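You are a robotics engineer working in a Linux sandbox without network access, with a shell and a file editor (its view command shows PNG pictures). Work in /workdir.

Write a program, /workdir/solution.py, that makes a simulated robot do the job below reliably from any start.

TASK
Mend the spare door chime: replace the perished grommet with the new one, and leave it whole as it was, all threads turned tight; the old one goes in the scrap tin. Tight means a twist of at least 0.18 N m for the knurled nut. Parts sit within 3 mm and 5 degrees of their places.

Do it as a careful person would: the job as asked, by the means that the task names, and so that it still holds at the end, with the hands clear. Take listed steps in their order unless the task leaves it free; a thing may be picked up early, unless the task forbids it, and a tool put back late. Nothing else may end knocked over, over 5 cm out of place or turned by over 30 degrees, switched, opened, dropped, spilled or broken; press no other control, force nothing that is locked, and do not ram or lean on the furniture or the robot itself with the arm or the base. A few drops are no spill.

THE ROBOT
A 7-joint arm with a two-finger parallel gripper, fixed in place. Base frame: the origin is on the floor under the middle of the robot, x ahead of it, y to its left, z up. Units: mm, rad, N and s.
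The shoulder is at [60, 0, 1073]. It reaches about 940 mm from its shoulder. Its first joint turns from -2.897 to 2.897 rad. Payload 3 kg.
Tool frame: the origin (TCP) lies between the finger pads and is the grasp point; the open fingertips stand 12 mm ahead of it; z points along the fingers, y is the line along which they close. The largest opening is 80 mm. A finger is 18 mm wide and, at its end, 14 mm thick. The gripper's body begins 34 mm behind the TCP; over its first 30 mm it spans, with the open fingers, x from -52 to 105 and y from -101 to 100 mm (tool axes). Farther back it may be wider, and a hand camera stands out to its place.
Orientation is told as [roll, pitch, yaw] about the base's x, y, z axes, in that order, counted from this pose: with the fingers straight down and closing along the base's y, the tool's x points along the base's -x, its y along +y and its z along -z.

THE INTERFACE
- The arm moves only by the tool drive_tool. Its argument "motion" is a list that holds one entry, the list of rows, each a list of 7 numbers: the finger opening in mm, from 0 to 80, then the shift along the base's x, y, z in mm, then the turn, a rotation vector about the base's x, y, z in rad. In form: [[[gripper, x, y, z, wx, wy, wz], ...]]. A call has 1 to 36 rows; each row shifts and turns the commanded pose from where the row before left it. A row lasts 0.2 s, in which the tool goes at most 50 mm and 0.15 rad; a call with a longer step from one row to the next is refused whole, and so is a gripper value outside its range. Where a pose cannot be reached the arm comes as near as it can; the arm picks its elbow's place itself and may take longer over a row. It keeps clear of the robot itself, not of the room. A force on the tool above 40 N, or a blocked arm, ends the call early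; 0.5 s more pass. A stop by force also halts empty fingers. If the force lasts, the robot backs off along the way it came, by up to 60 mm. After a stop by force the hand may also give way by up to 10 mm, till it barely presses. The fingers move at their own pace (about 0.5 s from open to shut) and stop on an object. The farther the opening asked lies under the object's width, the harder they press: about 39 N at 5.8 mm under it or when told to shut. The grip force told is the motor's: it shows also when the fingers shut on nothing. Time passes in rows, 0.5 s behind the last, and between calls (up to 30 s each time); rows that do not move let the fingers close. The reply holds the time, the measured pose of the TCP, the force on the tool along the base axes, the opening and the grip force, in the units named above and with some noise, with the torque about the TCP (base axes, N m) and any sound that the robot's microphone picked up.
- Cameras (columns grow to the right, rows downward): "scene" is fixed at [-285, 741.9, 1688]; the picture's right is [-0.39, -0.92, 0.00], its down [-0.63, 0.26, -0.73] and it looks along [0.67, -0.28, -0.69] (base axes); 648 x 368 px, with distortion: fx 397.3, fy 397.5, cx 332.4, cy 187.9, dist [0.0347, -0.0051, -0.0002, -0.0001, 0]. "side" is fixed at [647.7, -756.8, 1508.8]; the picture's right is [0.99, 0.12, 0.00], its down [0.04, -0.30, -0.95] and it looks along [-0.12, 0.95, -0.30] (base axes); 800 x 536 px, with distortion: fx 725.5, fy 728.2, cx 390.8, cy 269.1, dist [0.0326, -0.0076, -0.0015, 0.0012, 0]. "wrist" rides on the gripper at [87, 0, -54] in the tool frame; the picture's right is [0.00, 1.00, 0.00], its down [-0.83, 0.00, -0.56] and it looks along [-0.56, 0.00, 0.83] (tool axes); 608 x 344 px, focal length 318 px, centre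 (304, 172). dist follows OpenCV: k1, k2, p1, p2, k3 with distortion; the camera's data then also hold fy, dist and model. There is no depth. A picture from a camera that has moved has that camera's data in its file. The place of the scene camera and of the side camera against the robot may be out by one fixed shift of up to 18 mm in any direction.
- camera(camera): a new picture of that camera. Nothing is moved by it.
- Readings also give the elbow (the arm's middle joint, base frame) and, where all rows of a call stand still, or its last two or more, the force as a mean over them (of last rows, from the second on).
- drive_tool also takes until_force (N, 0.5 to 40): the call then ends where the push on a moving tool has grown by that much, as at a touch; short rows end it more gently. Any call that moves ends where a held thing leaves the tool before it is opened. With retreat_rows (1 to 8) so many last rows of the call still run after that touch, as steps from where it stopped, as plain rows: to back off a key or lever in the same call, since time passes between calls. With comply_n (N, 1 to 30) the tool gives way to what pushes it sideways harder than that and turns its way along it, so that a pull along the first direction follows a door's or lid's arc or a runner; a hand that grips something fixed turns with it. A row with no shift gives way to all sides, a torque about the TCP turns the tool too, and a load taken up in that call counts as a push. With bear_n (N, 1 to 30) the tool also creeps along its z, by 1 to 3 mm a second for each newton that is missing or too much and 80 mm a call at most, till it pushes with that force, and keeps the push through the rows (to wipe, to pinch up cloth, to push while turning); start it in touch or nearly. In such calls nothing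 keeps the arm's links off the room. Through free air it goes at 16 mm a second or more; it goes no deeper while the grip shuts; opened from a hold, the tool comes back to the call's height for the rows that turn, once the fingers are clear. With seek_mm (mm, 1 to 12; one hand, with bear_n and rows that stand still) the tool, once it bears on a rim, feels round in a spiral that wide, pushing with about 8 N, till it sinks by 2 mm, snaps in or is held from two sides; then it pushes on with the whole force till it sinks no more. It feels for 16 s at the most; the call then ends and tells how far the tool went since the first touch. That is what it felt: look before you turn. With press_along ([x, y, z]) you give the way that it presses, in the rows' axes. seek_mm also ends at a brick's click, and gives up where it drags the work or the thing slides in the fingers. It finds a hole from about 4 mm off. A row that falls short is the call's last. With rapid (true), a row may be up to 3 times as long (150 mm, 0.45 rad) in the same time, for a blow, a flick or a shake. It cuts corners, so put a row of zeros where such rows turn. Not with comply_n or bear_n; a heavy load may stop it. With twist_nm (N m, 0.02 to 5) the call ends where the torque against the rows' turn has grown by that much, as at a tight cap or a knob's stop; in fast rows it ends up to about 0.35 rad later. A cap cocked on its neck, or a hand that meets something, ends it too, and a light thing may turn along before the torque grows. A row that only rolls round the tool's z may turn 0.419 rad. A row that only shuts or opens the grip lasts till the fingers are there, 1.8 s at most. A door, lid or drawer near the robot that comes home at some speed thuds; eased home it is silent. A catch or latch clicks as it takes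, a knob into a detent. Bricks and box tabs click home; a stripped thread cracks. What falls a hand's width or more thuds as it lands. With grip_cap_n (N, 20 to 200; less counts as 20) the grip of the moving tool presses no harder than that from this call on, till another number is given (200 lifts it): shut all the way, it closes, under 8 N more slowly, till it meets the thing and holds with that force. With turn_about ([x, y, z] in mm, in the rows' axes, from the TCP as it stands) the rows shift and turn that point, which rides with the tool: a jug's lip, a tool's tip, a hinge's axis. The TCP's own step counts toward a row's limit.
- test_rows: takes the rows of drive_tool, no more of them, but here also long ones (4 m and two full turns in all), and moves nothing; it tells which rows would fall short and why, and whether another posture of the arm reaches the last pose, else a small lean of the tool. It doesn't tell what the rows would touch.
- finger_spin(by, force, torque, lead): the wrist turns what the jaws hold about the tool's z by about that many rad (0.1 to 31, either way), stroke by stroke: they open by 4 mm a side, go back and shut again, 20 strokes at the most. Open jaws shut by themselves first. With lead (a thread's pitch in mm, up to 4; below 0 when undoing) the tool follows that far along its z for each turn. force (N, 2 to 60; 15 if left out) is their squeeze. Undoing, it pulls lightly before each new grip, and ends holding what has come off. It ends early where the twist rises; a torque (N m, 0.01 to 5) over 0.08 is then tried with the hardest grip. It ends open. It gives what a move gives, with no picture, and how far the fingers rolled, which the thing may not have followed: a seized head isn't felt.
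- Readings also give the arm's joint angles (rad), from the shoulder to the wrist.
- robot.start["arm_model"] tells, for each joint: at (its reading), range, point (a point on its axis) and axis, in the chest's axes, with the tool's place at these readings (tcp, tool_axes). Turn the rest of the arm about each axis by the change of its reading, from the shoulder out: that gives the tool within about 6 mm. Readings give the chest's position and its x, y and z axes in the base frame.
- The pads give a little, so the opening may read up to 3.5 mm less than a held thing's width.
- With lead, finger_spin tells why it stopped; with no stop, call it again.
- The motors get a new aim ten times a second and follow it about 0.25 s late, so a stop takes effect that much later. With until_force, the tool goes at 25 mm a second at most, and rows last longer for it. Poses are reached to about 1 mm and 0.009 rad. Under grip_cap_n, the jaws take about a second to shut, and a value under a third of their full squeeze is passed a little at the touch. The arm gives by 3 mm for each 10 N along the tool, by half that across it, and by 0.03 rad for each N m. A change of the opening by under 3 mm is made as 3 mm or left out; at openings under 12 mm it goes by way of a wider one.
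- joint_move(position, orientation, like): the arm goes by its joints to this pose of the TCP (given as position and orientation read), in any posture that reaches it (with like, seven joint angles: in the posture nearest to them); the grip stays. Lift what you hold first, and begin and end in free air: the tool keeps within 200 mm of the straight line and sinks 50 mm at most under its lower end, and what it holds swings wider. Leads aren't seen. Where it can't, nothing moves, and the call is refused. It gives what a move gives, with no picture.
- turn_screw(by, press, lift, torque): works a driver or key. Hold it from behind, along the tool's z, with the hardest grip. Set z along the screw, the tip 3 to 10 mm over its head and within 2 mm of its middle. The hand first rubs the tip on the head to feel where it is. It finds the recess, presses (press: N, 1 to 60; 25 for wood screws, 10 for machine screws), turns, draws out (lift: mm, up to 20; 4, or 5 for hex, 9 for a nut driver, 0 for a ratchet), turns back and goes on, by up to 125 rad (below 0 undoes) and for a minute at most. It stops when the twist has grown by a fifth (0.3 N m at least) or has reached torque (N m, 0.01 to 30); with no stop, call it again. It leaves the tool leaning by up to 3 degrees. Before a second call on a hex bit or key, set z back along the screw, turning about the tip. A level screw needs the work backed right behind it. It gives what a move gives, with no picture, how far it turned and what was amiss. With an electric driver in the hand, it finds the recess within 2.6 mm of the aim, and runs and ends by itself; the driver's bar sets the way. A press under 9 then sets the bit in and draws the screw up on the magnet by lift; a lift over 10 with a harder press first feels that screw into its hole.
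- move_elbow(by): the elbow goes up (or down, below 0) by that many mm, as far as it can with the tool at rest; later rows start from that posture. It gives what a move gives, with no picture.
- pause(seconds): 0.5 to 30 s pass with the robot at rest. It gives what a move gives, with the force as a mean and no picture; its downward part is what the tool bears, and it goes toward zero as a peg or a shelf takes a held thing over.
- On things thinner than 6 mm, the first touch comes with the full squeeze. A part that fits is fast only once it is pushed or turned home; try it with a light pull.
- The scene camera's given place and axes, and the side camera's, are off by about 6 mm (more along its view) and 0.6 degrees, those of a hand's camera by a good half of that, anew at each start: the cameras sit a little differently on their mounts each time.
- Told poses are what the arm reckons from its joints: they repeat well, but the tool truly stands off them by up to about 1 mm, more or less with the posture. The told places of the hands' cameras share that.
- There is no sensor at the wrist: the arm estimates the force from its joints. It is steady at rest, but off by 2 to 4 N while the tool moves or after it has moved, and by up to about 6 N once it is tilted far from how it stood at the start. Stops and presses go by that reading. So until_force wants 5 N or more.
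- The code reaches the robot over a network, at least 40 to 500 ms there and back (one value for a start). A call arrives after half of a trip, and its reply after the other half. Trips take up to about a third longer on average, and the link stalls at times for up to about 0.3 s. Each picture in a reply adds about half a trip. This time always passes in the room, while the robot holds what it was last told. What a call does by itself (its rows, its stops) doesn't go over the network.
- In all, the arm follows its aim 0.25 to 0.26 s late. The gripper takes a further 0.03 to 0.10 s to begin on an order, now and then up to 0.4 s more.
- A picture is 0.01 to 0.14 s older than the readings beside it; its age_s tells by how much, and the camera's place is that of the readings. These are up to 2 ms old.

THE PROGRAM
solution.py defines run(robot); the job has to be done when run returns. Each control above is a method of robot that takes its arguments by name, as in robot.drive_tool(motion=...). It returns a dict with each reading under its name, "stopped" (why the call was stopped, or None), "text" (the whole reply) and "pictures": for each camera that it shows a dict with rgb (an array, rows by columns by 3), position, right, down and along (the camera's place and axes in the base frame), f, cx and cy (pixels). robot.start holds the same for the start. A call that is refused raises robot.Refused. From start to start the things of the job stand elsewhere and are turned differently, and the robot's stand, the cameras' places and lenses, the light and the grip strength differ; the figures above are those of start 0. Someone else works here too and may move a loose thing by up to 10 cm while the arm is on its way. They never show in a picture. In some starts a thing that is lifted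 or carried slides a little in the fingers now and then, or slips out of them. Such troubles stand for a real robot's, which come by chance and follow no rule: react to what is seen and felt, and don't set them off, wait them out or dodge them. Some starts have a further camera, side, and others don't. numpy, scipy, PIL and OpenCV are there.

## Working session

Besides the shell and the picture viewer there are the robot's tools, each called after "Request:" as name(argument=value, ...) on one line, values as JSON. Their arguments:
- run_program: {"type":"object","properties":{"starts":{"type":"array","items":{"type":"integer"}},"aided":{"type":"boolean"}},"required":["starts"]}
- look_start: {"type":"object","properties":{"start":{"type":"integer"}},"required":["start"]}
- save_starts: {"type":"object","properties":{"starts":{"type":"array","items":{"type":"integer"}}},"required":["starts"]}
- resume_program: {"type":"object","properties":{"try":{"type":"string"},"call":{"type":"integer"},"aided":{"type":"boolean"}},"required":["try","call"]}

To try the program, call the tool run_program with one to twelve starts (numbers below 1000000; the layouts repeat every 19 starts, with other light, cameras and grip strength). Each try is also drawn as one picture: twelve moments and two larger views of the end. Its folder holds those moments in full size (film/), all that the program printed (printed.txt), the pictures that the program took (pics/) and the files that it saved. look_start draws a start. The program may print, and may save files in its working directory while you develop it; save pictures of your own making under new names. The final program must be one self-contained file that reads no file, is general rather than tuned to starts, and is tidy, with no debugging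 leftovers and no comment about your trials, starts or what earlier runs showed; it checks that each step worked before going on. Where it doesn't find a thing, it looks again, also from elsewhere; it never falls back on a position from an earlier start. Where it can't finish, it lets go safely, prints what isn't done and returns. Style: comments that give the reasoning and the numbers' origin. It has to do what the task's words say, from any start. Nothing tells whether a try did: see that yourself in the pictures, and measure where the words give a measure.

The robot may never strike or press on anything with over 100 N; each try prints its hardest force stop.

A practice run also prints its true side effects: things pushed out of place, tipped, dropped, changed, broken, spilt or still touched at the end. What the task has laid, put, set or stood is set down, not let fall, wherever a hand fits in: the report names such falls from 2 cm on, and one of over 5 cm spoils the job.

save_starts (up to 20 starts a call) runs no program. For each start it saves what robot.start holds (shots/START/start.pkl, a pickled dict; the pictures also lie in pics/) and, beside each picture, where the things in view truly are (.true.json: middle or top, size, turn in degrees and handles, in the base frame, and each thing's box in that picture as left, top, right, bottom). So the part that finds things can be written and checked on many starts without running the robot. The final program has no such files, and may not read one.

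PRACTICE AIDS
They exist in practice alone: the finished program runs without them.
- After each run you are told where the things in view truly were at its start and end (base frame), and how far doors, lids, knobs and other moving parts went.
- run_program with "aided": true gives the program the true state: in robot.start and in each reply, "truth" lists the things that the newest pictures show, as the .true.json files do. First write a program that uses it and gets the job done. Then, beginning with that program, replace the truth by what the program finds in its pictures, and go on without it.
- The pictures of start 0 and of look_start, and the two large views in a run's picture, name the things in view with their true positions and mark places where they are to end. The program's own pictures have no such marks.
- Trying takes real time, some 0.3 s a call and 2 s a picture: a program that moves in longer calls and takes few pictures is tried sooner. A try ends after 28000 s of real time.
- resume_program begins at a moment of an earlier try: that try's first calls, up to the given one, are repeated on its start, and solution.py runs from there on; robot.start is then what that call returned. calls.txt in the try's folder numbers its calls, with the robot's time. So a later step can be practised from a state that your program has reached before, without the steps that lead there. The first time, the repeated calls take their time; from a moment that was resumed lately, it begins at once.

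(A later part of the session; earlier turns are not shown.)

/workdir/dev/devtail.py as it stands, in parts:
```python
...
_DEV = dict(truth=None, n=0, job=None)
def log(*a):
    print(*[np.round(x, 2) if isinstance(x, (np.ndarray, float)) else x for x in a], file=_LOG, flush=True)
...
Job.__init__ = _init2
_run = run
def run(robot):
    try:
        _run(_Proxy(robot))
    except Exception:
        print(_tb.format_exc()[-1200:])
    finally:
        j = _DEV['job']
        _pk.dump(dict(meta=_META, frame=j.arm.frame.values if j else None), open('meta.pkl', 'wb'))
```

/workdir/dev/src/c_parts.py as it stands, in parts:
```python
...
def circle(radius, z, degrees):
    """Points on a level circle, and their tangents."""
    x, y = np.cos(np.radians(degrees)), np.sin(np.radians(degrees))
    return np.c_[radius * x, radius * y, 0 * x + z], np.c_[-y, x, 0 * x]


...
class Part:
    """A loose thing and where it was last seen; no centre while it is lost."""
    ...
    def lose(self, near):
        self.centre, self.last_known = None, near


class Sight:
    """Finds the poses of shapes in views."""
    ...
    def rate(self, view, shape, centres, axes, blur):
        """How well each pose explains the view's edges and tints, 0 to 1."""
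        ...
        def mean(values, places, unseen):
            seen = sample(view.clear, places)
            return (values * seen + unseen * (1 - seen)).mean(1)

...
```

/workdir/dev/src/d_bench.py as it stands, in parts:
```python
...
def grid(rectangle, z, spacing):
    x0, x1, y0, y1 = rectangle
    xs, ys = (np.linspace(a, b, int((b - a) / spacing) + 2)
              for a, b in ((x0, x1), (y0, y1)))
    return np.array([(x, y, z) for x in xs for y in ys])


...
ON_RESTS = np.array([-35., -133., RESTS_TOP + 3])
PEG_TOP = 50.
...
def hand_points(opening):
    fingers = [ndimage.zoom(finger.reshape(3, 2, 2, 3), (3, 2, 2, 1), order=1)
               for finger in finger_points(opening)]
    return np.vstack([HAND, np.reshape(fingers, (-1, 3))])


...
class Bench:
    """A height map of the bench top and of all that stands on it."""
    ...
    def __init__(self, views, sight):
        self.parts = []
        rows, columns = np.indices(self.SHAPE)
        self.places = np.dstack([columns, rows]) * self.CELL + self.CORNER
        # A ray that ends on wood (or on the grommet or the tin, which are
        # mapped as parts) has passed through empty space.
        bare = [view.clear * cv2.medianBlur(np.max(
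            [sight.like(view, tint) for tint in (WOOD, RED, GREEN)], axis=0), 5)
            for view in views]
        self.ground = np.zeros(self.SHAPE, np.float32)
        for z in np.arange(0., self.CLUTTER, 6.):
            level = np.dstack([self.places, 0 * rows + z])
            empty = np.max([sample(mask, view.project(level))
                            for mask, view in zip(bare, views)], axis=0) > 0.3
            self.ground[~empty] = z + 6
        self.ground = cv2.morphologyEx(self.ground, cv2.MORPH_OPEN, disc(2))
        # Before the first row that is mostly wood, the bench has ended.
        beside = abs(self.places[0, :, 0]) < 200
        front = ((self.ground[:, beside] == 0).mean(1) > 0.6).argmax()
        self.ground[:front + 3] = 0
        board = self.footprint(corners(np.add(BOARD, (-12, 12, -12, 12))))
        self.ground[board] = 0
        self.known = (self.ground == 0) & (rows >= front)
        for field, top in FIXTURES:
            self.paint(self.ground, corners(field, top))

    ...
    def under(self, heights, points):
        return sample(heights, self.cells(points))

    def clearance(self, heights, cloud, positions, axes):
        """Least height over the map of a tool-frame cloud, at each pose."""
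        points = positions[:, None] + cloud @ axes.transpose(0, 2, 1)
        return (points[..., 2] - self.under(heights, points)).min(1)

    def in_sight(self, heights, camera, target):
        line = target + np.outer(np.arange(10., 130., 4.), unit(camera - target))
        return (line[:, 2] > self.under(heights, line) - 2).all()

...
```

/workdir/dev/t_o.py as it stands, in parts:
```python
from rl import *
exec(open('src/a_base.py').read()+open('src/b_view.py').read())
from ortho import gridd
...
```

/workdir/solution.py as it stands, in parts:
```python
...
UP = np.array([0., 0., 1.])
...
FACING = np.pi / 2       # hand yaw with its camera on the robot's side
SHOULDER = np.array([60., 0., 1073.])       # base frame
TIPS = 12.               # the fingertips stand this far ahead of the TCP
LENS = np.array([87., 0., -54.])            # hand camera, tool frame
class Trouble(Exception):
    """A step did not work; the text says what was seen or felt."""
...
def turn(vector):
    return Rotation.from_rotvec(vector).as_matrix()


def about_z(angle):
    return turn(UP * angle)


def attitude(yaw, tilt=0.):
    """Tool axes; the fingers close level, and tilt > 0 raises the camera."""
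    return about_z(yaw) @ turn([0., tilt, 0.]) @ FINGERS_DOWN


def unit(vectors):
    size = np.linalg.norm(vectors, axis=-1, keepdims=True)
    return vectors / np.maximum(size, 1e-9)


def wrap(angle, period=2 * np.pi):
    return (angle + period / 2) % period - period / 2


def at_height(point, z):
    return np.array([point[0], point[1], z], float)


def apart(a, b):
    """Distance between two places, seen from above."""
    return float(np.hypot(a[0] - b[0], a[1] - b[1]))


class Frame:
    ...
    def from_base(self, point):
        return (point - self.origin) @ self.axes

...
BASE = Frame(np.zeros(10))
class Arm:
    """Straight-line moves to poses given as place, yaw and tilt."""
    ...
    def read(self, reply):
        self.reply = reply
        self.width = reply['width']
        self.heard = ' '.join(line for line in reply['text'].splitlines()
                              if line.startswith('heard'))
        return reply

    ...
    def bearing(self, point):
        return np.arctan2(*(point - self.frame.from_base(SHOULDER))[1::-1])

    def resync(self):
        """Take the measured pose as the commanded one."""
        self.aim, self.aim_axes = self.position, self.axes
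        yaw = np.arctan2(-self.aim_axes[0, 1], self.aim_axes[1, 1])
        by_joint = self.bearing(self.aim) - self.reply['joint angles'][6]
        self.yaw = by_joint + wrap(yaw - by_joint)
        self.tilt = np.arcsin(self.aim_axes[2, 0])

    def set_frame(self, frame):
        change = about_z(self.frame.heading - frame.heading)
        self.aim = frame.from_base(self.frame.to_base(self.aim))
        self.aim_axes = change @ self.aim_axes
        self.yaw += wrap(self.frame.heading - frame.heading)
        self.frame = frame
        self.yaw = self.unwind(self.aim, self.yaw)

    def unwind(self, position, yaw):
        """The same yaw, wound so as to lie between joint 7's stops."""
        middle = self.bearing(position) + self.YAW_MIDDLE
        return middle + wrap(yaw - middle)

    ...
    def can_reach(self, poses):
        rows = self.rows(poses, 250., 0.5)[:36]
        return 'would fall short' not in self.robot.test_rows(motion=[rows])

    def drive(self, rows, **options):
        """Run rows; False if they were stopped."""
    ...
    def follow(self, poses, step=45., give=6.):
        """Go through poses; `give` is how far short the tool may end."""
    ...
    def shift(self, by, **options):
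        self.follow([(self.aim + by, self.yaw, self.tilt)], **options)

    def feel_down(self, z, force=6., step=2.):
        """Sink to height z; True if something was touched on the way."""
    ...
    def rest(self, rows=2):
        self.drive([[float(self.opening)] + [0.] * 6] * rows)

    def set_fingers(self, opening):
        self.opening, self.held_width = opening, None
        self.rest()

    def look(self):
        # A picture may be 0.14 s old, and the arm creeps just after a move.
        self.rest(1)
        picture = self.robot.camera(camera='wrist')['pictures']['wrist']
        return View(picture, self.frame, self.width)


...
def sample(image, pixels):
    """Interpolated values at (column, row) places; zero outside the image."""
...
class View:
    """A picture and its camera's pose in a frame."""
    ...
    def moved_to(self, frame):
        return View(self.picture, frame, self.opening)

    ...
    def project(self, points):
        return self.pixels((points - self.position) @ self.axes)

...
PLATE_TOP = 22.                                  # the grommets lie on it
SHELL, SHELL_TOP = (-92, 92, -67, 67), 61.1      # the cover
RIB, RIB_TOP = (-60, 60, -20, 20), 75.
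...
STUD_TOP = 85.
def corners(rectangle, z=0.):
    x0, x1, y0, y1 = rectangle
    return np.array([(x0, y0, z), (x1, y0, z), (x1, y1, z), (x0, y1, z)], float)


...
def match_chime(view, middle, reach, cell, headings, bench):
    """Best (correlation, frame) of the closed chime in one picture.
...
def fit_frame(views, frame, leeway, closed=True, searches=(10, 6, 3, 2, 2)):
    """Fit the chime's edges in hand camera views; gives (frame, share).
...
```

View /tmp/a.png

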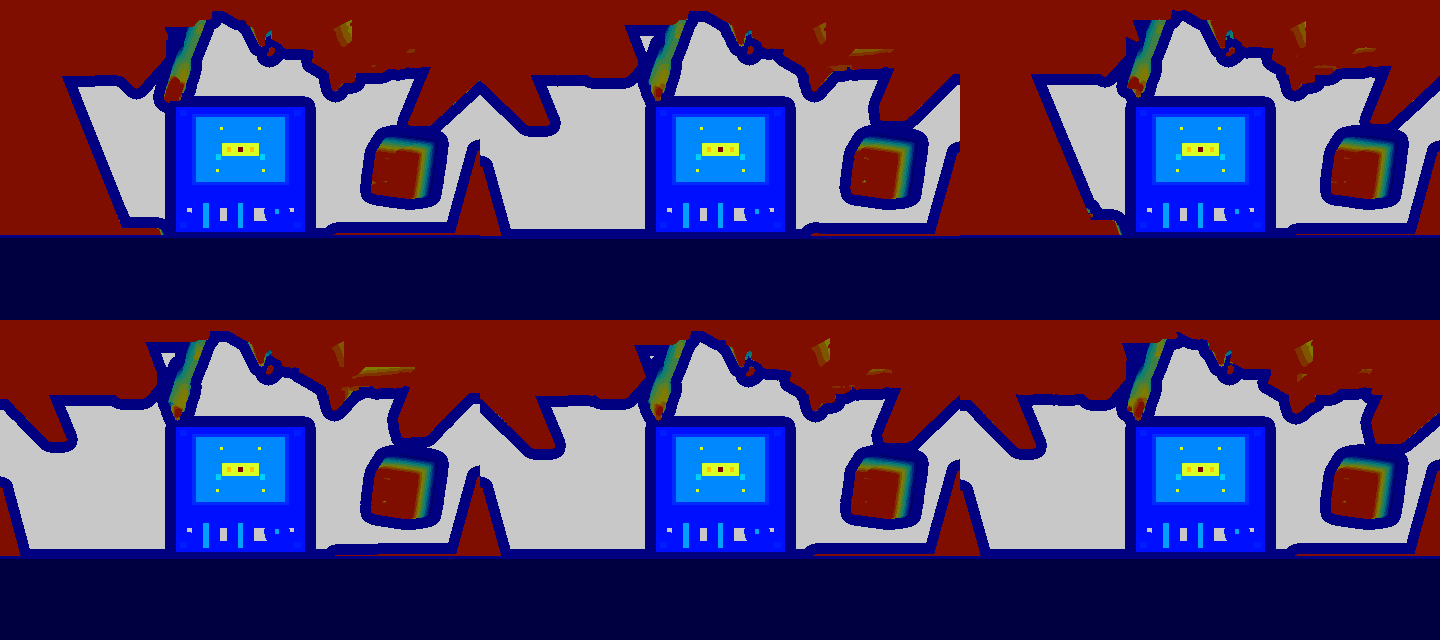

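```bash
cd /workdir/dev; sed -i 's/        self.ground\[:front + 3\] = 0/        self.ground[:front + 8] = 0/' src/d_bench.py
cat > src/e_hand.py <<'EOF'


# ------------------------------------------------- looking, taking, laying down

class Hold:
    """How a part sits in the fingers: its middle and axes in the tool frame."""

    def __init__(self, centre, axes, position, tool):
        self.offset, self.axes = (centre - position) @ tool, tool.T @ axes
        # The tilt of the hand at which the part is upright.
        self.tilt = np.arctan2(self.axes[0, 2], -self.axes[2, 2])

    def pose(self, centre, yaw, tilt):
        """The tool pose that brings the part's middle to `centre`."""
        return centre - attitude(yaw, tilt) @ self.offset, yaw, tilt

    def level_pose(self, centre, yaw):
        """The same for an oblong part that is to lie level at its own yaw."""
        along = attitude(0., self.tilt) @ self.axes[:, 0]
        return self.pose(centre, yaw - np.arctan2(along[1], along[0]), self.tilt)


class Worker:
    """Finds, takes and lays down parts, keeping the hand clear of the rest."""

    TILTS = (-0.3, 0.8)     # beyond them the camera or the body meets the bench
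    UPRIGHT = 0.3           # a round part that leans less falls onto its end
    FOUND = 0.48            # rating from which a part counts as seen
    # Where to look to see the whole working area: (x, y, z), yaw, tilt, range.
    ROUND = (((-230, -90, 0), 90, 0.2, 360), ((-170, -60, 20), 20, 0., 300),
             ((0, -90, 20), 90, 0.3, 330), ((230, -90, 0), 90, 0.2, 360),
             ((160, -60, 20), 170, 0.2, 320), ((0, 40, 20), 170, 0.5, 320))

    def __init__(self, robot):
        self.robot, self.arm = robot, Arm(robot)
        self.bench = self.sight = self.held = self.hold = None
        self.kept_free = {}

    # -- moving

    def load(self):
        """The hand and what it holds, as points in the tool frame."""
        clouds = [hand_points(self.arm.width)]
        if self.held:
            x, y, z = self.held.shape.size / 2
            underside = grid((-x, x, -y, y), -z, 5.)
            clouds.append(self.hold.offset + underside @ self.hold.axes.T)
        return np.vstack(clouds)

    def route(self, position, yaw, tilt):
        """Up, across and down; low, so that nothing could fall far."""
        arm = self.arm
        yaw = arm.unwind(position, yaw)
        if self.bench is None:
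            return [(position, yaw, tilt)]
        way = np.linspace([*arm.aim[:2], 0, arm.yaw, arm.tilt],
                          [*position[:2], 0, yaw, tilt], 100)
        level = 8 - self.bench.clearance(
            self.bench.heights(self.held, 4), self.load(), way[:, :3],
            np.array([attitude(*angles) for angles in way[:, 3:]])).min()
        poses = [(at_height(arm.aim, level), arm.yaw, arm.tilt),
                 (at_height(position, level), yaw, tilt), (position, yaw, tilt)]
        return [pose for pose, needed in zip(poses, (
            arm.aim[2] < level, position[2] < level, True)) if needed]

    def go(self, position, yaw, tilt):
        self.arm.follow(self.route(position, yaw, tilt),
                        step=25. if self.held else 45.)

    def within_reach(self, position, yaw, tilt):
        """A quick test; the arm's own one has the last word."""
        # The wrist lies 207 mm up the tool and 88 mm out from the last joint;
        # it was found to get no farther than about 715 mm from the shoulder.
        arm = self.arm
        out = position - arm.frame.from_base(SHOULDER)
        up = -attitude(yaw, tilt)[:, 2]
        wrist = out + 207 * up - 88 * unit(out - up * (out @ up))
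        middle = arm.bearing(position) + arm.YAW_MIDDLE
        return np.linalg.norm(wrist) < 715 and abs(wrap(yaw - middle)) < 2.72

    def ease_to(self, position):
        """Come down the last 10 mm, steering out the joints' friction."""
        arm = self.arm
        for z in position[2] + np.array([7., 4.5, 2., 0.]):
            miss = position - arm.position
            arm.shift(at_height(0.6 * miss, z - arm.aim[2]))

    # -- looking

    def look_at(self, target, yaw, tilt, distance):
        """A view of the target, from as near the wished side as is in reach."""
        sight = unit(np.array([-0.45, 0., 0.89]))   # passes above the fingers
        for swing, lower in ((0, 0), (0, 0.3), (0.3, 0.3), (0.6, 0.5)):
            angles = (yaw + swing * wrap(self.arm.bearing(target) - yaw),
                      max(tilt - lower, -0.3))
            position = target - attitude(*angles) @ (LENS + sight * distance)
            if self.bench and self.bench.clearance(
                    self.bench.heights(self.held, 4), self.load(),
                    position[None], attitude(*angles)[None]) < 8:
                continue
            route = self.route(position, *angles)
            if self.arm.can_reach(route):
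                self.arm.follow(route)
                return [self.arm.look()]
        return []

    def look_round(self, stations):
        for target, yaw, tilt, distance in stations:
            yield from self.look_at(np.array(target, float), np.radians(yaw),
                                    tilt, distance)

    def spot_in(self, view, part):
        """The likeliest places of a lost part in one view, best first."""
        bench, shape = self.bench, part.shape
        stride = 2 if shape.round else 3
        floor = bench.heights(part, 4)[::stride, ::stride]
        usable = bench.known[::stride, ::stride]
        feet = np.dstack([bench.places[::stride, ::stride], floor])[usable]
        for other in bench.parts:       # the caps all look the same
            if other.shape is shape and other is not part \
                    and other.centre is not None:
                feet = feet[np.linalg.norm((feet - other.centre)[:, :2], axis=1)
                            > shape.size[0] * 0.7]
        if shape.round:     # on end, or on its side in four directions
            stances = [(np.eye(3), shape.size[2] / 2)] + [
                (about_z(yaw) @ turn([0, np.pi / 2, 0]), shape.size[0] / 2)
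                for yaw in np.arange(4) * np.pi / 4]
        else:
            stances = [(about_z(yaw), shape.size[2] / 2)
                       for yaw in np.arange(24) * np.pi / 24]
        seeds = []
        like = view.clear * self.sight.like(view, shape.tint)
        for axes, rise in stances:
            centres = feet + UP * rise
            probes = shape.inside[::len(shape.inside) // 4] @ axes.T
            centres = centres[sample(like, view.project(
                centres[:, None] + probes)).mean(1) > 0.25]
            if len(centres):
                rating = self.sight.rate(view, shape, centres, np.tile(
                    axes, (len(centres), 1, 1)), 2.5)
                seeds += [(rating[i], centres[i], axes)
                          for i in np.argsort(-rating)[:40]]
        found = []
        for _, centre, axes in sorted(seeds, key=lambda seed: -seed[0]):
            if len(found) < 5 and all(apart(centre, f[1]) > 12 for f in found):
                spread = ((2, 2, 0.5, 0.15, 0.15, 0) if shape.round
                          else (3, 3, 0.5, 0, 0, 0.05))
                found.append(self.sight.fit([view], shape, centre, axes, spread))
        return sorted(found, key=lambda fit: -fit[0])

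    def examine(self, part, centre, axes):
        """Look closely from three sides; True if the part is there."""
        shape, heights = part.shape, self.bench.heights(part)
        distance = 150 + shape.size[0] * 0.7
        views = []
        for yaws in ((90, 60, 120), (170, 200, 140), (10, -15, 40)):
            for yaw, tilt in [(y, t) for t in (0., 0.35) for y in np.radians(yaws)]:
                lens = centre - attitude(yaw, tilt) @ (-0.45, 0, 0.89) * distance
                if self.bench.in_sight(heights, lens, centre):
                    views += self.look_at(centre, yaw, tilt, distance)
                    break
        if len(views) < 2:
            views += self.look_at(centre, FACING, 0.5, distance)
        if not views:
            return False
        if shape.round:
            seeds = np.vstack([[axes], Rotation.random(299, 0).as_matrix()])
            spread = 3, 3, 3, 0.2, 0.2, 0
        else:
            seeds, spread = axes[None], (4, 4, 4, 0.08, 0.08, 0.08)
        _, centre, axes = self.sight.fit(
            views, shape, np.tile(centre, (len(seeds), 1)), seeds, spread)
        rating, centre, axes = self.sight.fit(views, shape, centre, axes,
                                              np.multiply(spread, 0.4))
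        if rating < self.FOUND:
            return False
        if shape.round:
            axes = self.right_way_up(views, shape, centre, axes)
        elif abs(wrap(np.arctan2(axes[1, 0], axes[0, 0]) - part.yaw)) > np.pi / 2:
            axes = axes @ about_z(np.pi)
        part.centre, part.axes = centre, axes
        floor = float(self.bench.under(heights, centre))
        if part.lean < 0.2 and abs(centre[2] - shape.size[2] / 2 - floor) < 2.5:
            # It lies flat: that is known better than it can be seen.
            part.centre = at_height(centre, floor + shape.size[2] / 2)
            part.axes = about_z(part.yaw)
        return True

    def right_way_up(self, views, shape, centre, axes):
        """A round part's axes, with z pointing away from its blind hole."""
        flipped = axes * (1, -1, -1)
        if shape.through:
            return axes if axes[2, 2] > 0 else flipped
        votes = 0.
        for view in views:
            facing = unit(view.position - centre) @ axes[:, 2]
            middle, ring = (np.median(sample(view.tint, view.project(
                centre + circle(radius, np.sign(facing) * shape.size[2] / 2,
                                np.arange(0, 360, 30))[0] @ axes.T))[:, 2])
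                for radius in (1., 0.33 * shape.size[0]))
            # A hole is darker than the face round it by over a third.
            hole = ring - middle > 0.35
            votes += facing * abs(facing) * (-2 if hole else 1)
        return axes if votes > 0 else flipped

    def search(self, part, views=()):
        """Find a lost part: near where it was, then all over the bench."""
        near = part.last_known
        stations = [(near, yaw, 0.3, 260) for yaw in (90, 170, 10)]
        tried = []
        for source in (views, self.look_round(stations + list(self.ROUND) * 2)):
            for view in source:
                for rating, centre, axes in self.spot_in(view, part)[:2]:
                    if rating > self.FOUND and all(
                            apart(centre, place) > 8 for place in tried):
                        tried.append(centre)
                        if self.examine(part, centre, axes):
                            return
        raise Trouble(f'the {part.name} is nowhere to be seen')

    def still_there(self, part, view):
        """Check a part's place in a view, and correct it by the view."""
        spread = 2, 2, 0, 0, 0, 0 if part.shape.round else 0.02
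        rating, centre, axes = self.sight.fit([view], part.shape, part.centre,
                                              part.axes, spread)
        if rating < self.FOUND:
            part.lose(part.centre)
            return False
        part.centre, part.axes = centre, axes
        return True

    # -- taking

    def grasps(self, part, opening, goals=()):
        """Poses that grip the part, the best first.

        `goals` are (middle, yaw) pairs, one of which has to be reachable with
        the grip; the first that is comes with the pose.
        """
        shape, bench, up = part.shape, self.bench, part.axes[:, 2]
        tilts = np.arange(self.TILTS[0], self.TILTS[1] + 0.01, 0.1)
        if not shape.round:
            yaws = part.yaw + np.array([0, np.pi])
        elif self.UPRIGHT < part.lean < np.pi - self.UPRIGHT:
            yaws = np.arctan2(up[1], up[0]) + np.array([0, np.pi])
        else:
            yaws = np.radians(np.arange(0, 360, 15))
        cloud = hand_points(opening)
        tight, wide = bench.heights(part, 2), bench.heights(part, 6)
        options = []
        for grip in part.centre + shape.grips @ part.axes.T:
            for yaw in yaws:
                tools = np.array([attitude(yaw, tilt) for tilt in tilts])
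                # The tips reach down to the part's underside, or nearly.
                places = grip - tools[:, :, 2] * (TIPS - shape.grip_height / 2)
                lifts = np.maximum(
                    0.8 - bench.clearance(tight, cloud, places, tools), 0.5)
                places = places + np.outer(lifts, UP)
                crowded = bench.clearance(wide, cloud, places, tools) < 0
                for tilt, tool, place, lift, near in zip(
                        tilts, tools, places, lifts, crowded):
                    x, _, z = (grip - place) @ tool
                    if (abs(x) > 5 or z > TIPS - 1
                            or not self.within_reach(place, yaw, tilt)):
                        continue
                    hold = Hold(part.centre, part.axes, place, tool)
                    goal = next((goal for goal in goals if self.has_room(
                        part, cloud, tight, hold.level_pose(*goal))), None)
                    if goals and goal is None:
                        continue
                    # Lean that laying it down could not take out costs most.
                    left = abs(hold.tilt - np.clip(hold.tilt, *self.TILTS))
                    cost = (4 * max(left - 0.2, 0) + abs(hold.tilt)
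                            + 0.5 * abs(tilt) + 0.05 * lift + 0.5 * near
                            + 0.05 * abs(wrap(yaw - FACING - 0.2)))
                    options.append((cost, (place, yaw, tilt), goal))
        return [option[1:] for option in sorted(options, key=lambda o: o[0])]

    def has_room(self, part, cloud, heights, pose):
        position, yaw, tilt = pose
        return self.within_reach(*pose) and self.bench.clearance(
            heights, cloud, position[None], attitude(yaw, tilt)[None]) > -0.5

    def reach_for(self, part, goals=()):
        """Bring the open fingers round a part; gives the goal chosen."""
        arm, opening = self.arm, part.shape.grip_width + 10
        for _ in range(5):
            if part.centre is None:
                self.search(part)
            for (position, yaw, tilt), goal in self.grasps(part, opening, goals)[:12]:
                route = self.route(position + UP * 35, yaw, tilt)
                if arm.can_reach(route + [(position, *route[-1][1:])]):
                    break
            else:
                raise Trouble(f'the hand cannot get at the {part.name}')
            self.go(position + UP * 35, yaw, tilt)
            arm.set_fingers(opening)
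            expected = part.centre
            if not self.still_there(part, arm.look()):
                continue
            if apart(part.centre, expected) > 2.5:
                continue
            position = position + part.centre - expected
            arm.shift(position + UP * 15 - arm.aim)
            if arm.feel_down(position[2], step=4.):
                if arm.position[2] > position[2] + 2:
                    part.lose(part.centre)
                    continue
            # Someone may have moved it since the last look.
            if self.still_there(part, arm.look()):
                return goal
        raise Trouble(f'the fingers did not get round the {part.name}')

    def close_on(self, part):
        arm = self.arm
        arm.set_fingers(0.)
        # The pads give: rigid parts read up to 1 mm under their width.
        if not -4.5 < arm.width - part.shape.grip_width < 1.5:
            width = arm.width
            arm.set_fingers(part.shape.grip_width + 10)
            part.lose(part.centre)
            raise Trouble(f'the fingers closed to {width} mm on the {part.name}')
        arm.held_width, self.held = arm.width, part
        self.hold = Hold(part.centre, part.axes, arm.position, arm.axes)
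        # The pads centre it and square it up; it may also have rolled.
        self.hold.offset[1] = 0.
        self.hold = self.see_hold((1, 0, 0, 0, 0.03, 0))[1]

    def see_hold(self, spread):
        """(rating, hold) of the held part in a new picture."""
        arm, hold = self.arm, self.hold
        view = arm.look()
        position, tool = arm.position, arm.axes
        rating, centre, axes = self.sight.fit(
            [View(view.picture, view.frame)], self.held.shape,
            position + tool @ hold.offset, tool @ hold.axes, spread, tool)
        return rating, Hold(centre, axes, position, tool)

    def take(self, part, goals=()):
        goal = self.reach_for(part, goals)
        self.close_on(part)
        return goal

    # -- laying down

    def let_go(self):
        part, arm = self.held, self.arm
        part.centre = arm.position + arm.axes @ self.hold.offset
        part.axes = arm.axes @ self.hold.axes
        self.held = None
        arm.set_fingers(part.shape.grip_width + 9)

    def free_places(self, part):
        """Places on bare wood for a small part, the best first."""
        bench = self.bench
        heights = bench.heights(part)
        room = bench.room(heights, self.kept_free.values())[::4, ::4]
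        places = np.dstack([bench.places, heights])[::4, ::4]
        out = np.linalg.norm((places - self.arm.frame.from_base(SHOULDER))[..., :2], axis=2)
        way = np.linalg.norm((places - (0, -60, 0))[..., :2], axis=2)
        cost = way + 5 * np.maximum(34 - room, 0) + 3 * np.maximum(out - 700, 0)
        usable = room > part.shape.size[0] / 2 + 7
        return places[usable][np.argsort(cost[usable])]

    def round_pose(self, part, centre):
        """A tool pose that stands the held round part at `centre`, or None."""
        bench, hold = self.bench, self.hold
        cloud = hand_points(part.shape.grip_width + 9)
        heights = bench.heights(part, 4)
        tilt = np.clip(hold.tilt, *self.TILTS)
        lean = abs(hold.tilt - tilt)
        radius, _, half = part.shape.size / 2
        centre = centre + UP * (radius * np.sin(lean) + half * abs(np.cos(lean)) - half)
        slack = 0.5 + 6 * abs(np.sin(tilt)) + 6 * np.sin(lean)
        for swing in sorted(np.radians(np.arange(-165, 181, 15)), key=abs):
            pose = hold.pose(centre, FACING + swing, tilt)
            if self.has_room(part, cloud, heights - slack, pose):
                route = self.route(pose[0] + UP * 12, *pose[1:])
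                if self.arm.can_reach(route + [(pose[0], *route[-1][1:])]):
                    return pose
        return None

    def lay(self, position, yaw, tilt):
        """Set the held part down by touch; False if something is in the way."""
        arm = self.arm
        self.go(position + UP * 14, yaw, tilt)
        # The arm gives by some 3 mm before it feels the touch.
        arm.feel_down(position[2] - 9)
        if arm.position[2] > position[2] + 5:
            return False
        self.let_go()
        return True

    def park(self, part):
        """Stand the held round part on a free place."""
        blocked = []
        for place in self.free_places(part)[:400:4]:
            if any(apart(place, other) < 40 for other in blocked):
                continue
            centre = place + UP * part.shape.size[2] / 2
            pose = self.round_pose(part, centre)
            if pose is None:
                continue
            if not self.lay(*pose):
                blocked.append(place)
            elif abs(self.hold.tilt) < 0.1:
                part.centre, part.axes = at_height(part.centre, centre[2]), np.eye(3)
                return
            else:
                part.lose(centre)
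                return
        raise Trouble(f'there is no free place for the {part.name}')
EOF
cat > src/f_job.py <<'EOF'


# ------------------------------------------------------------------- the job

class Job(Worker):
    """The repair, step by step."""

    BENCH = 900.        # rough height of the bench top; it is measured later
    TIGHT = 0.24        # N m: the 0.18 asked, and the reading's error

    def __init__(self, robot):
        super().__init__(robot)
        self.nut = Part('knurled nut', NUT, (0, 0, RIB_TOP + 8.5))
        self.cover = Part('cover', COVER, (0, 0, 45))
        self.new, self.tin = Part('new grommet', NEW), Part('scrap tin', TIN)
        self.old = self.bar = self.caps = None
        # For each bar: itself, the grommets under it and the caps over it.
        self.stacks = [
            (Part(name, shape, (0, y, PLATE_TOP + 14)),
             [Part('old grommet', SOUND, (x, y, PLATE_TOP + 5.5)) for x in (-peg, peg)],
             [Part('keeper cap', CAP, (x, y, PLATE_TOP + 24)) for x in (-peg, peg)])
            for name, shape, y, peg in BARS]

    def steps(self):
        yield 'find the chime', self.survey
        yield 'find the new grommet and the tin', self.find_loose_things
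        yield 'clear a place for the cover', self.make_room
        yield 'undo the nut', self.undo_nut
        yield 'lift the cover off', self.remove_cover
        yield 'find the perished grommet', self.find_perished
        for index in (0, 1):
            yield 'pull a keeper cap off', lambda: self.pull_cap(self.caps[index])
        yield 'lift the tone bar off', self.remove_bar
        yield 'put the old grommet in the tin', self.scrap_old
        yield 'fit the new grommet', self.fit_grommet
        yield 'put the tone bar back', self.fit_bar
        for index in (0, 1):
            yield 'press a keeper cap on', lambda: self.fit_cap(self.caps[index])
        yield 'put the cover back', self.fit_cover
        yield 'screw the nut on', self.start_nut
        yield 'tighten the nut', self.tighten_nut

    # -- getting to know the place

    def sight_chime(self):
        """Find the chime in a fixed camera and confirm it with the hand's."""
        arm = self.arm
        for camera in ('scene', 'side', 'scene'):
            if camera not in self.robot.start['pictures']:
                continue
            picture = self.robot.camera(camera=camera)['pictures'][camera]
            _, frame = match_chime(View(picture, BASE), (0, 0), 1000, 5.,
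                                   np.radians(np.arange(-180, 180, 7.5)), self.BENCH)
            arm.set_frame(frame)
            for view in self.look_round([((0, -40, 30), 90, 0.15, 340)]):
                headings = frame.heading + np.radians(np.arange(-8, 9, 2))
                _, frame = max((match_chime(
                    view.moved_to(BASE), frame.origin, 280, 2.5, headings,
                    self.BENCH + rise) for rise in range(-30, 31, 15)),
                    key=lambda match: match[0])
                frame, share = fit_frame([view], frame, [0] * 6 + [5, 5, 10, 0.03])
                if share > 0.6:
                    arm.set_frame(frame)
                    return view
        raise Trouble('the chime is nowhere to be seen')

    def survey(self):
        """Measure the chime's place and the hand camera's mount together."""
        # Views with the hand turned and tilted tell the two apart.
        close = [((0, -25, 55), yaw, tilt, 195) for yaw, tilt in (
            (0, 0.6), (0, 0.), (90, 0.), (180, 0.6), (180, 0.))]
        stations = [*self.ROUND[:2], *close[:3], *self.ROUND[2:], *close[3:]]
        views = [self.sight_chime(), *self.look_round(stations)]
        frame, share = fit_frame(views, self.arm.frame,
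                                 [0.008] * 3 + [5] * 6 + [0.02])
        if share < 0.8 or len(views) < 7:
            raise Trouble('the views of the chime do not agree')
        self.arm.set_frame(frame)
        self.views = [view.moved_to(frame) for view in views]
        self.sight = Sight(self.views)
        self.bench = Bench(self.views, self.sight)
        self.bench.parts = [self.nut, self.cover, self.new, self.tin] + [
            part for bar, grommets, caps in self.stacks
            for part in (bar, *grommets, *caps)]

    def find_loose_things(self):
        for part in (self.tin, self.new):
            if part.centre is None:
                self.search(part, self.views)

    def cover_places(self):
        """(middle, yaw) pairs where the cover can stand, the best first."""
        bench = self.bench
        others = [part for part in bench.parts if part is not self.cover]
        bench.parts, everything = [self.tin], bench.parts
        heights = bench.heights()
        bench.parts = everything
        room = bench.room(heights) * (heights == 0)
        shoulder = self.arm.frame.from_base(SHOULDER)
        options = []
        for yaw in (0., -np.pi / 2):
            foot = grid(SHELL, 0, 12.) @ about_z(yaw).T
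            places = np.dstack([bench.places, heights])[::2, ::2][room[::2, ::2] > 60]
            gaps = bench.under(room, places[:, None] + foot).min(1)
            for place, gap in zip(places[gaps > 1], gaps[gaps > 1]):
                cost = (apart(place, (0, 0)) + 15 * max(6 - gap, 0)
                        + 3 * max(apart(place, shoulder) - 700, 0))
                options.append((cost, place + UP * 30, yaw))
        return [option[1:] for option in sorted(options, key=lambda o: o[0])]

    def make_room(self):
        """Keep places free for the cover and the bar; move the grommet off."""
        places = self.cover_places()
        if not places:
            raise Trouble('there is no free place for the cover')
        centre, yaw = places[0]
        self.cover_goals = [(centre, yaw), (centre, yaw + np.pi)]
        self.kept_free = {
            'cover': centre + corners(np.add(SHELL, (-6, 6, -6, 6))) @ about_z(yaw).T,
            'bar': ON_RESTS + corners((-84, 84, -30, 30))}
        self.stand_up(self.new)
        room = self.bench.room(0 * self.bench.ground, self.kept_free.values())
        if self.bench.under(room, self.new.centre) < 20:
            self.take(self.new)
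            self.park(self.new)

    def stand_up(self, part):
        """Turn a round part, by as many grips as it takes, onto its end."""
        for _ in range(5):
            if part.centre is None:
                self.search(part)
            if part.lean < 0.05:
                return
            self.take(part)
            self.park(part)
        raise Trouble(f'the {part.name} does not stay upright')

    # -- taking apart

    def undo_nut(self):
        arm, nut = self.arm, self.nut
        if nut.centre is not None and apart(nut.centre, nut.home) < 5:
            self.reach_for(nut)
            for chunk in range(8):
                # The first strokes have to break it loose.
                arm.read(self.robot.finger_spin(by=-12., lead=-1.,
                                                force=20 if chunk else 45))
                arm.resync()
                if arm.reply['finger_force'] > 5 and arm.width < 27:
                    break
                # The hand creeps up by more than the thread's lead.
                arm.opening = 36.
                rise = min(2. * (chunk + 1), 5.)
                self.go_straight(nut.home + UP * (5 + rise), FACING)
            else:
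                raise Trouble('the nut does not come off its stud')
            nut.centre = arm.position - UP * 5
            self.close_on(nut)
            self.hold = self.see_hold((0, 0, 2, 0, 0.03, 0))[1]
            self.park(nut)

    def go_straight(self, position, yaw):
        arm = self.arm
        arm.follow([(position, arm.unwind(position, yaw), 0.)], step=10.)

    def remove_cover(self):
        goal = self.take(self.cover, self.cover_goals)
        self.arm.shift(UP * 40, step=8.)
        if not self.lay(*self.hold.level_pose(*goal)):
            raise Trouble('something lies where the cover is to stand')
        self.cover.centre = at_height(self.cover.centre, goal[0][2])
        self.cover.axes = about_z(self.cover.yaw)

    def find_perished(self):
        """The perished grommet is tan; the sound ones are black."""
        grommets = [(grommet, stack) for stack in self.stacks for grommet in stack[1]]
        flank = np.vstack([circle(13, z, np.arange(-115, -64, 10))[0] for z in (-3, -1, 1)])
        tan = np.zeros(len(grommets))
        stations = [((x, 0, 30), 90, tilt, 220) for tilt in (-0.1, 0.1) for x in (-40, 40)]
        for count, view in enumerate(self.look_round(stations), 1):
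            for index, (grommet, _) in enumerate(grommets):
                pixels = view.project(grommet.centre + flank)
                tan[index] += (sample(self.sight.like(view, TAN), pixels).mean()
                               - sample(self.sight.like(view, BLACK), pixels).mean())
            second, first = np.sort(tan)[-2:] / count
            if count > 1 and first > 0.2 and second < 0:
                self.old, (self.bar, _, self.caps) = grommets[tan.argmax()]
                self.old.shape, self.new.home = PERISHED, self.old.home
                return
        raise Trouble('no one grommet looks perished')

    def pull_cap(self, cap):
        if cap.centre is not None and apart(cap.centre, cap.home) < 5:
            self.take(cap)
            # It takes up to 25 N, for which the arm gives by some 12 mm.
            self.arm.shift(UP * 22, step=3., give=20.)
            self.hold = self.see_hold((0, 0, 2, 0, 0.03, 0))[1]
            self.park(cap)

    def remove_bar(self):
        bar = self.bar
        goals = [(ON_RESTS + (x, 0, 0), 0.) for x in (0, -12, 12)]
        goal = self.take(bar, goals)
        self.arm.shift(UP * 20, step=4.)
        if not self.lay(*self.hold.level_pose(*goal)):
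            raise Trouble('something lies where the bar is to rest')
        bar.centre, bar.axes = at_height(bar.centre, goal[0][2]), about_z(bar.yaw)

    def scrap_old(self):
        old, tin = self.old, self.tin
        self.take(old)
        self.arm.shift(UP * 32, step=5.)
        views = self.look_at(tin.centre, FACING, 0., 230)
        if not (views and self.still_there(tin, views[0])):
            self.search(tin)
        centre = tin.centre + UP * (4 + 5.5 - 14)
        pose = self.round_pose(old, centre)
        if pose is None or not self.lay(*pose):
            raise Trouble('the hand does not get into the tin')

    # -- putting together

    def lower_onto(self, part, pose, meets, slack=2.):
        """Lower the held part over its peg, which it meets `meets` mm early."""
        arm = self.arm
        position, yaw, tilt = pose
        above = position + UP * (meets + 3)
        self.go(above + UP * 10, yaw, tilt)
        self.see_hold((0, 0, 1.5, 0, 0.03, 0))
        self.ease_to(above)
        arm.feel_down(position[2] - 7)
        if arm.position[2] > position[2] + slack:
            arm.drive([[0.] * 7] * 2, bear_n=8, seek_mm=4)
            arm.resync()
            if arm.position[2] > position[2] + slack:
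                arm.feel_down(position[2] - 7, force=9.)
        if arm.position[2] > position[2] + slack:
            raise Trouble(f'the {part.name} stops '
                          f'{arm.position[2] - position[2]:.0f} mm high')

    def seat(self, part):
        self.let_go()
        part.centre, part.axes = part.home, np.eye(3)

    def fit_round(self, part, rise, meets, slack=2.):
        self.stand_up(part)
        self.take(part)
        pose = self.round_pose(part, part.home + UP * rise)
        if pose is None:
            raise Trouble(f'the hand cannot bring the {part.name} to its place')
        self.lower_onto(part, pose, meets - rise, slack)

    def fit_grommet(self):
        self.fit_round(self.new, 0., PEG_TOP - PLATE_TOP)
        self.seat(self.new)

    def fit_bar(self):
        goal = self.take(self.bar, [(self.bar.home, 0.)])
        self.lower_onto(self.bar, self.hold.level_pose(*goal), PEG_TOP - PLATE_TOP - 11)
        self.seat(self.bar)

    def fit_cap(self, cap):
        arm = self.arm
        self.fit_round(cap, 2., PEG_TOP - PLATE_TOP - 17, 2.5)
        self.seat(cap)
        # Pressed with the shut fingertips, it cannot slide in the grip.
        top = cap.home + UP * (7 + TIPS)
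        self.go(top + UP * 10, arm.yaw, 0.)
        arm.set_fingers(0.)
        arm.feel_down(top[2] - 4)
        for _ in range(12):
            arm.shift(-UP * 1.5, give=25.)
            if 'snap' in arm.heard or arm.force[2] > 32:
                break
        self.go(top + UP * 15, arm.yaw, 0.)

    def fit_cover(self):
        goal = self.take(self.cover, [(self.cover.home, 0.)])
        self.lower_onto(self.cover, self.hold.level_pose(*goal), STUD_TOP - 58 + 3)
        self.seat(self.cover)

    def start_nut(self):
        self.fit_round(self.nut, 5.5, STUD_TOP - RIB_TOP)
        self.arm.held_width = self.held = None
        for rise in (4, 2, 0.5):
            self.arm.read(self.robot.finger_spin(by=12.6, lead=1., force=15))
            self.arm.resync()
            self.arm.opening = 36.
            self.go_straight(self.nut.home + UP * (5.5 + rise), FACING)
        self.nut.centre, self.nut.axes = self.nut.home, np.eye(3)

    def twist(self):
        """Mean torque against eight small clockwise steps of the hand."""
        arm, readings = self.arm, []
        for _ in range(8):
            arm.follow([(arm.aim, arm.yaw - 0.015, 0.)])
            readings.append(arm.reply['wrist_torque'][2])
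        return np.mean(readings[2:])

    def tighten_nut(self):
        arm = self.arm
        place = self.nut.home + UP * 5.5
        for _ in range(8):
            self.go_straight(place, FACING + 0.8)
            idle = self.twist()
            arm.set_fingers(0.)
            arm.follow([(arm.aim, arm.yaw - 1.2, 0.)])
            torque = self.twist() - idle
            arm.set_fingers(36.)
            if torque > self.TIGHT:
                return
        raise Trouble('the nut does not get tight')

    def work(self):
        for task, step in self.steps():
            for attempt in range(4):
                try:
                    step()
                    break
                except Trouble as trouble:
                    print(f'{task}: {trouble}')
                    if isinstance(trouble, Slipped):
                        self.held.lose(self.arm.position)
                        self.held = None
                    elif self.held:
                        return
            else:
                return
        self.go(at_height(self.arm.aim, 200), self.arm.yaw, 0.)


def run(robot):
    Job(robot).work()
EOF
python3 - <<'EOF'
s=open('devtail.py').read()
s=s.replace("_run = run\n",'''def _truths(job, kinds=None):
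    out = []
    for t in _DEV['truth'] or []:
        if 'centre' in t: out.append((t['name'], job.arm.frame.from_base(np.array(t['centre'])), t.get('tilt'), round(float(np.degrees(wrap(np.radians(t.get('yaw', 0)) - job.arm.frame.heading))))))
    return out
_NAMES = {'knurled nut': 'knurled nut', 'cover': 'chime cover', 'new grommet': 'new grommet', 'scrap tin': 'scrap tin', 'old grommet': 'perished grommet', 'keeper cap': 'keeper cap', 'long bar': 'long tone bar', 'short bar': 'short tone bar'}
def _true(job, part, near):
    c = [t for t in _truths(job) if t[0] == _NAMES[part.name]]
    if not c or near is None: return 'true ' + str([(np.round(t[1]).tolist(), t[2]) for t in c])
    t = min(c, key=lambda t: np.linalg.norm(t[1] - near))
    return f'true-est {np.round(t[1] - near, 1)} tilt {t[2]} yaw {t[3]}'
def _wrapm(cls, name, after=None, before=None):
    f = getattr(cls, name)
    def g(s, *a, **k):
        if before: before(s, *a, **k)
        r = f(s, *a, **k)
        if after: after(s, r, *a, **k)
        return r
    setattr(cls, name, g)
_wrapm(Sight, 'fit', lambda s, r, *a, **k: _DEV.__setitem__('fit', r))
_wrapm(Worker, 'still_there', lambda s, r, part, view: log('  still', part.name, r, 'rating', float(_DEV['fit'][0]), _DEV['fit'][1], _true(s, part, _DEV['fit'][1])))
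_wrapm(Worker, 'examine', lambda s, r, part, c, a: log('  examine', part.name, r, 'rating', float(_DEV['fit'][0]), _DEV['fit'][1], 'lean', round(float(np.degrees(np.arccos(abs(_DEV['fit'][2][2, 2]))))), round(float(np.degrees(part.lean))), _true(s, part, _DEV['fit'][1])))
_wrapm(Worker, 'spot_in', lambda s, r, view, part: log('  spot', part.name, [(round(float(x[0]), 2), np.round(x[1]).tolist()) for x in r[:3]]))
_wrapm(Worker, 'see_hold', lambda s, r, sp: log('  hold', s.held.name, 'rating', float(r[0]), 'was', s.hold.offset, round(float(np.degrees(s.hold.tilt)), 1), 'now', r[1].offset, round(float(np.degrees(r[1].tilt)), 1), _true(s, s.held, s.arm.position + s.arm.axes @ r[1].offset)))
_wrapm(Job, 'twist', lambda s, r: log('  twist', float(r)))
_wrapm(Worker, 'go', None, lambda s, p, y, t: log('  go', p, round(float(np.degrees(y))), round(float(np.degrees(t)))))
_steps = Job.steps
def _steps2(s):
    for task, step in _steps(s):
        log('==', task, 'call', _DEV['n']); _DEV['task'] = task
        yield task, step
    _DEV['task'] = 'ALL DONE'
Job.steps = _steps2
_print = print
def print(*a, **k):
    if 'file' not in k: _print('!!', *a, file=_LOG, flush=True)
    _print(*a, **k)
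_run = run
''')
s=s.replace("        j = _DEV['job']\n","        j = _DEV['job']; _print('last:', _DEV.get('task'))\n")
open('devtail.py','w').write(s)
EOF
cat > build.sh <<'EOF'
#!/bin/sh
cd /workdir/dev
if [ "$1" = final ]; then cat src/*.py > ../solution.py; else cat src/*.py devtail.py $1 > ../solution.py; fi
python3 -m py_compile ../solution.py && wc -l ../solution.py
EOF
chmod +x build.sh; ./build.sh; grep -n "come off" -B22 ../runs/003_start0/printed.txt | tail -26 | cut -c1-200
```

```text
1613 ../solution.py
36-mean force: [0.18, 1.09, -1.38]
37-wrist_torque: [-0.12, -0.02, -0.15]
38-width: 40.6
39-finger_force: 0.1
40-joint angles: [0.332, 0.702, 0.881, 1.504, -0.571, 1.199, -3.32]
41-elbow: [269.9, 140.0, 1281.1]
42-chest position: [0.0, 0.0, 1073.1]
43-chest axes: [[1.0, 0.0, 0.0], [0.0, 1.0, 0.0], [0.0, 0.0, 1.0]]
44-fingers rolled: -15.708
45-strokes: 6
46-{'name': 'knurled nut', 'centre': [441.0, 582.0, 989.0], 'size': [26.0, 26.0, 17.0], 'yaw': -5.0, 'tilt': 0, 'foot_top_z': [980.0, 997.0]}
47:spin t 192.2 p [439.1, 582.5, 1008.6] o [0.01, 0.004, -1.66] F [0.2, 0.4, -3.4] T [-0.02, -0.03, -0.07] w 25.3 ff 18.9 stop it has come off its thread and is still held []
48-clock: 192.2
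49-position: [439.1, 582.5, 1008.6]
50-orientation: [0.01, 0.004, -1.66]
51-ft_force: [0.2, 0.4, -3.4]
52-wrist_torque: [-0.02, -0.03, -0.07]
53-width: 25.3
54-finger_force: 18.9
55-joint angles: [0.332, 0.691, 0.883, 1.499, -0.564, 1.21, -3.321]
56-elbow: [268.1, 138.9, 1283.0]
57-chest position: [0.0, 0.0, 1073.1]
58-chest axes: [[1.0, 0.0, 0.0], [0.0, 1.0, 0.0], [0.0, 0.0, 1.0]]
59-fingers rolled: -6.283
60-strokes: 3
61:stopped: it has come off its thread and is still held
```

Request:
run_program(starts=[0], aided=true)

```text
start 0: the program ran to its end; ended at 69 s after 62 calls; force stops 0; side effects: none; picture: runs/012_start0/film.png
truly, at the start (base frame, mm): new grommet middle [338.0, 516.0, 917.0], turned 113.0 degrees; chime cover middle [441.0, 582.0, 945.0], turned -45.0 degrees; knurled nut middle [441.0, 582.0, 984.0], turned -45.0 degrees; chime scrap top [189.0, 696.0, 904.0], turned -24.0 degrees; scrap tin middle [189.0, 696.0, 914.0], turned -24.0 degrees
truly, at the end (base frame, mm): new grommet middle [338.0, 516.0, 917.0], turned 113.0 degrees; chime cover middle [441.0, 582.0, 945.0], turned -45.0 degrees; knurled nut middle [441.0, 582.0, 984.0], turned -45.0 degrees; chime scrap top [189.0, 696.0, 904.0], turned -24.0 degrees; scrap tin middle [189.0, 696.0, 914.0], turned -24.0 degrees; torch middle [515.0, 798.0, 922.0], turned -155.0 degrees; workbench left top drawer middle [158.0, 882.0, 731.0], slid to 0.0 (shut 0.0, open 370.0); wall anchor middle [424.0, 999.0, 1089.0], turned 144.0 degrees; masking tape middle [-65.0, 967.0, 912.0], turned 135.0 degrees; anchors drawer of the organizer middle [422.0, 1000.0, 1099.0], slid to 0.0 (shut 0.0, open 110.0); faucet drawer of the organizer middle [422.0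, 1000.0, 1014.0], slid to 0.0 (shut 0.0, open 110.0); felt pad middle [350.0, 1047.0, 1000.0], turned 153.0 degrees; faucet washer middle [422.0, 1001.0, 1001.0], turned 144.0 degrees; spare drawer of the organizer middle [422.0, 1000.0, 927.0], slid to 0.0 (shut 0.0, open 110.0); felt pad middle [308.0, 1090.0, 1000.0], turned 135.0 degrees; flat washer middle [342.0, 1081.0, 1084.0], turned 144.0 degrees
truly, parts that move: battery tester spring contact slides from 0 (shut) to 6 (open) mm: -0 at the start, -0 to -0 on the way, -0 at the end; battery tester button slides from 0 (shut) to 2 (open) mm: -0 at the start, -0 to -0 on the way, -0 at the end; anchors drawer of the organizer slides from 0 (shut) to 110 (open) mm: 0 at the start, 0 to 0 on the way, 0 at the end; faucet drawer of the organizer slides from 0 (shut) to 110 (open) mm: 0 at the start, 0 to 0 on the way, 0 at the end; washers drawer of the organizer slides from 0 (shut) to 110 (open) mm: -0 at the start, -0 to -0 on the way, -0 at the end; spare drawer of the organizer slides from 0 (shut) to 110 (open) mm: 0 at the start, 0 to 0 on the way, 0 at the end; felt drawer of the organizer slides from 0 (shut) to 110 (open) mm: 0 at the start, 0 to 0 on the way, 0 at the end; workbench right drawer slides from 0 (shut) to 370 (open) mm: 0 at the start, 0 to 0 on the way, 0 at the end
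Traceback (most recent call last):
  File "solution.py", line 1608, in run
    _run(_Proxy(robot))
    ~~~~^^^^^^^^^^^^^^^
  File "solution.py", line 1530, in run
    Job(robot).work()
    ~~~~~~~~~~~~~~~^^
  File "solution.py", line 1515, in work
    step()
    ~~~~^^
  File "solution.py", line 1286, in find_loose_things
    self.search(part, self.views)
    ~~~~~~~~~~~^^^^^^^^^^^^^^^^^^
  File "solution.py", line 1002, in search
    if self.examine(part, centre, axes):
       ~~~~~~~~~~~~^^^^^^^^^^^^^^^^^^^^
  File "solution.py", line 1583, in g
    r = f(s, *a, **k)
  File "solution.py", line 967, in examine
    floor = float(self.bench.under(heights, centre))
                  ~~~~~~~~~~~~~~~~^^^^^^^^^^^^^^^^^
  File "solution.py", line 768, in under
    return sample(heights, self.cells(points))
  File "solution.py", line 220, in sample
    return values.reshape(-1, *depth)[:len(flat)].reshape(
           ~~~~~~~~~~~~~~~~~~~~~~~~~~~~~~~~~~~~~~~~~~~~~~^
TypeError: reshape() takes exactly 1 argument (0 given)

last: find the new grommet and the tin
```

```bash
cd /workdir/dev; python3 - <<'EOF'
s=open('src/b_view.py').read()
s=s.replace('''    return values.reshape(-1, *depth)[:len(flat)].reshape(
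        *pixels.shape[:-1], *depth)''','''    return values.reshape(-1, *depth)[:len(flat)].reshape(
        pixels.shape[:-1] + depth)''')
open('src/b_view.py','w').write(s)
s=open('src/e_hand.py').read()
s=s.replace('''    def close_on(self, part):
''','''    def close_on(self, part, spread=(1, 0, 0, 0, 0.03, 0)):
''').replace("self.hold = self.see_hold((1, 0, 0, 0, 0.03, 0))[1]","self.hold = self.see_hold(spread)[1]")
open('src/e_hand.py','w').write(s)
s=open('src/f_job.py').read()
s=s.replace('''            nut.centre = arm.position - UP * 5
            self.close_on(nut)
            self.hold = self.see_hold((0, 0, 2, 0, 0.03, 0))[1]
''','''            nut.centre, nut.axes = arm.position - UP * 7, np.eye(3)
            self.close_on(nut, (0, 0, 2, 0, 0.03, 0))
''')
open('src/f_job.py','w').write(s)
EOF
./build.sh
```

```text
1612 ../solution.py
```

Request:
run_program(starts=[0], aided=true)

```text
start 0: the program ran to its end; ended at 84 s after 74 calls; force stops 0; side effects: none; picture: runs/013_start0/film.png
truly, at the start (base frame, mm): new grommet middle [338.0, 516.0, 917.0], turned 113.0 degrees; chime cover middle [441.0, 582.0, 945.0], turned -45.0 degrees; knurled nut middle [441.0, 582.0, 984.0], turned -45.0 degrees; chime scrap top [189.0, 696.0, 904.0], turned -24.0 degrees; scrap tin middle [189.0, 696.0, 914.0], turned -24.0 degrees
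truly, at the end (base frame, mm): new grommet middle [338.0, 516.0, 917.0], turned 113.0 degrees; chime cover middle [441.0, 582.0, 945.0], turned -45.0 degrees; knurled nut middle [441.0, 582.0, 984.0], turned -45.0 degrees; chime scrap top [189.0, 696.0, 904.0], turned -24.0 degrees; scrap tin middle [189.0, 696.0, 914.0], turned -24.0 degrees; battery tester spring contact middle [612.0, 331.0, 925.0], slid to -0.0 (shut 0.0, open 6.0); torch middle [515.0, 798.0, 922.0], turned -155.0 degrees; battery tester middle [649.0, 324.0, 915.0], turned -53.0 degrees; workbench right drawer middle [585.0, 455.0, 731.0], slid to 0.0 (shut 0.0, open 370.0); battery tester button middle [641.0, 293.0, 920.0], slid to -0.0 (shut 0.0, open 2.0); tape measure middle [663.0, 734.0, 933.0], turned 165.0 degrees; rubber mallet middle [833.0, 508.0, 929.0], turned 143.0 degrees
truly, parts that move: battery tester spring contact slides from 0 (shut) to 6 (open) mm: -0 at the start, -0 to -0 on the way, -0 at the end; battery tester button slides from 0 (shut) to 2 (open) mm: -0 at the start, -0 to -0 on the way, -0 at the end; anchors drawer of the organizer slides from 0 (shut) to 110 (open) mm: 0 at the start, 0 to 0 on the way, 0 at the end; faucet drawer of the organizer slides from 0 (shut) to 110 (open) mm: 0 at the start, 0 to 0 on the way, 0 at the end; washers drawer of the organizer slides from 0 (shut) to 110 (open) mm: -0 at the start, -0 to -0 on the way, -0 at the end; spare drawer of the organizer slides from 0 (shut) to 110 (open) mm: 0 at the start, 0 to 0 on the way, 0 at the end; felt drawer of the organizer slides from 0 (shut) to 110 (open) mm: 0 at the start, 0 to 0 on the way, 0 at the end; workbench right drawer slides from 0 (shut) to 370 (open) mm: 0 at the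 start, 0 to 0 on the way, 0 at the end
clear a place for the cover: the hand cannot get at the new grommet
clear a place for the cover: the hand cannot get at the new grommet
clear a place for the cover: the hand cannot get at the new grommet
clear a place for the cover: the hand cannot get at the new grommet
last: clear a place for the cover
```

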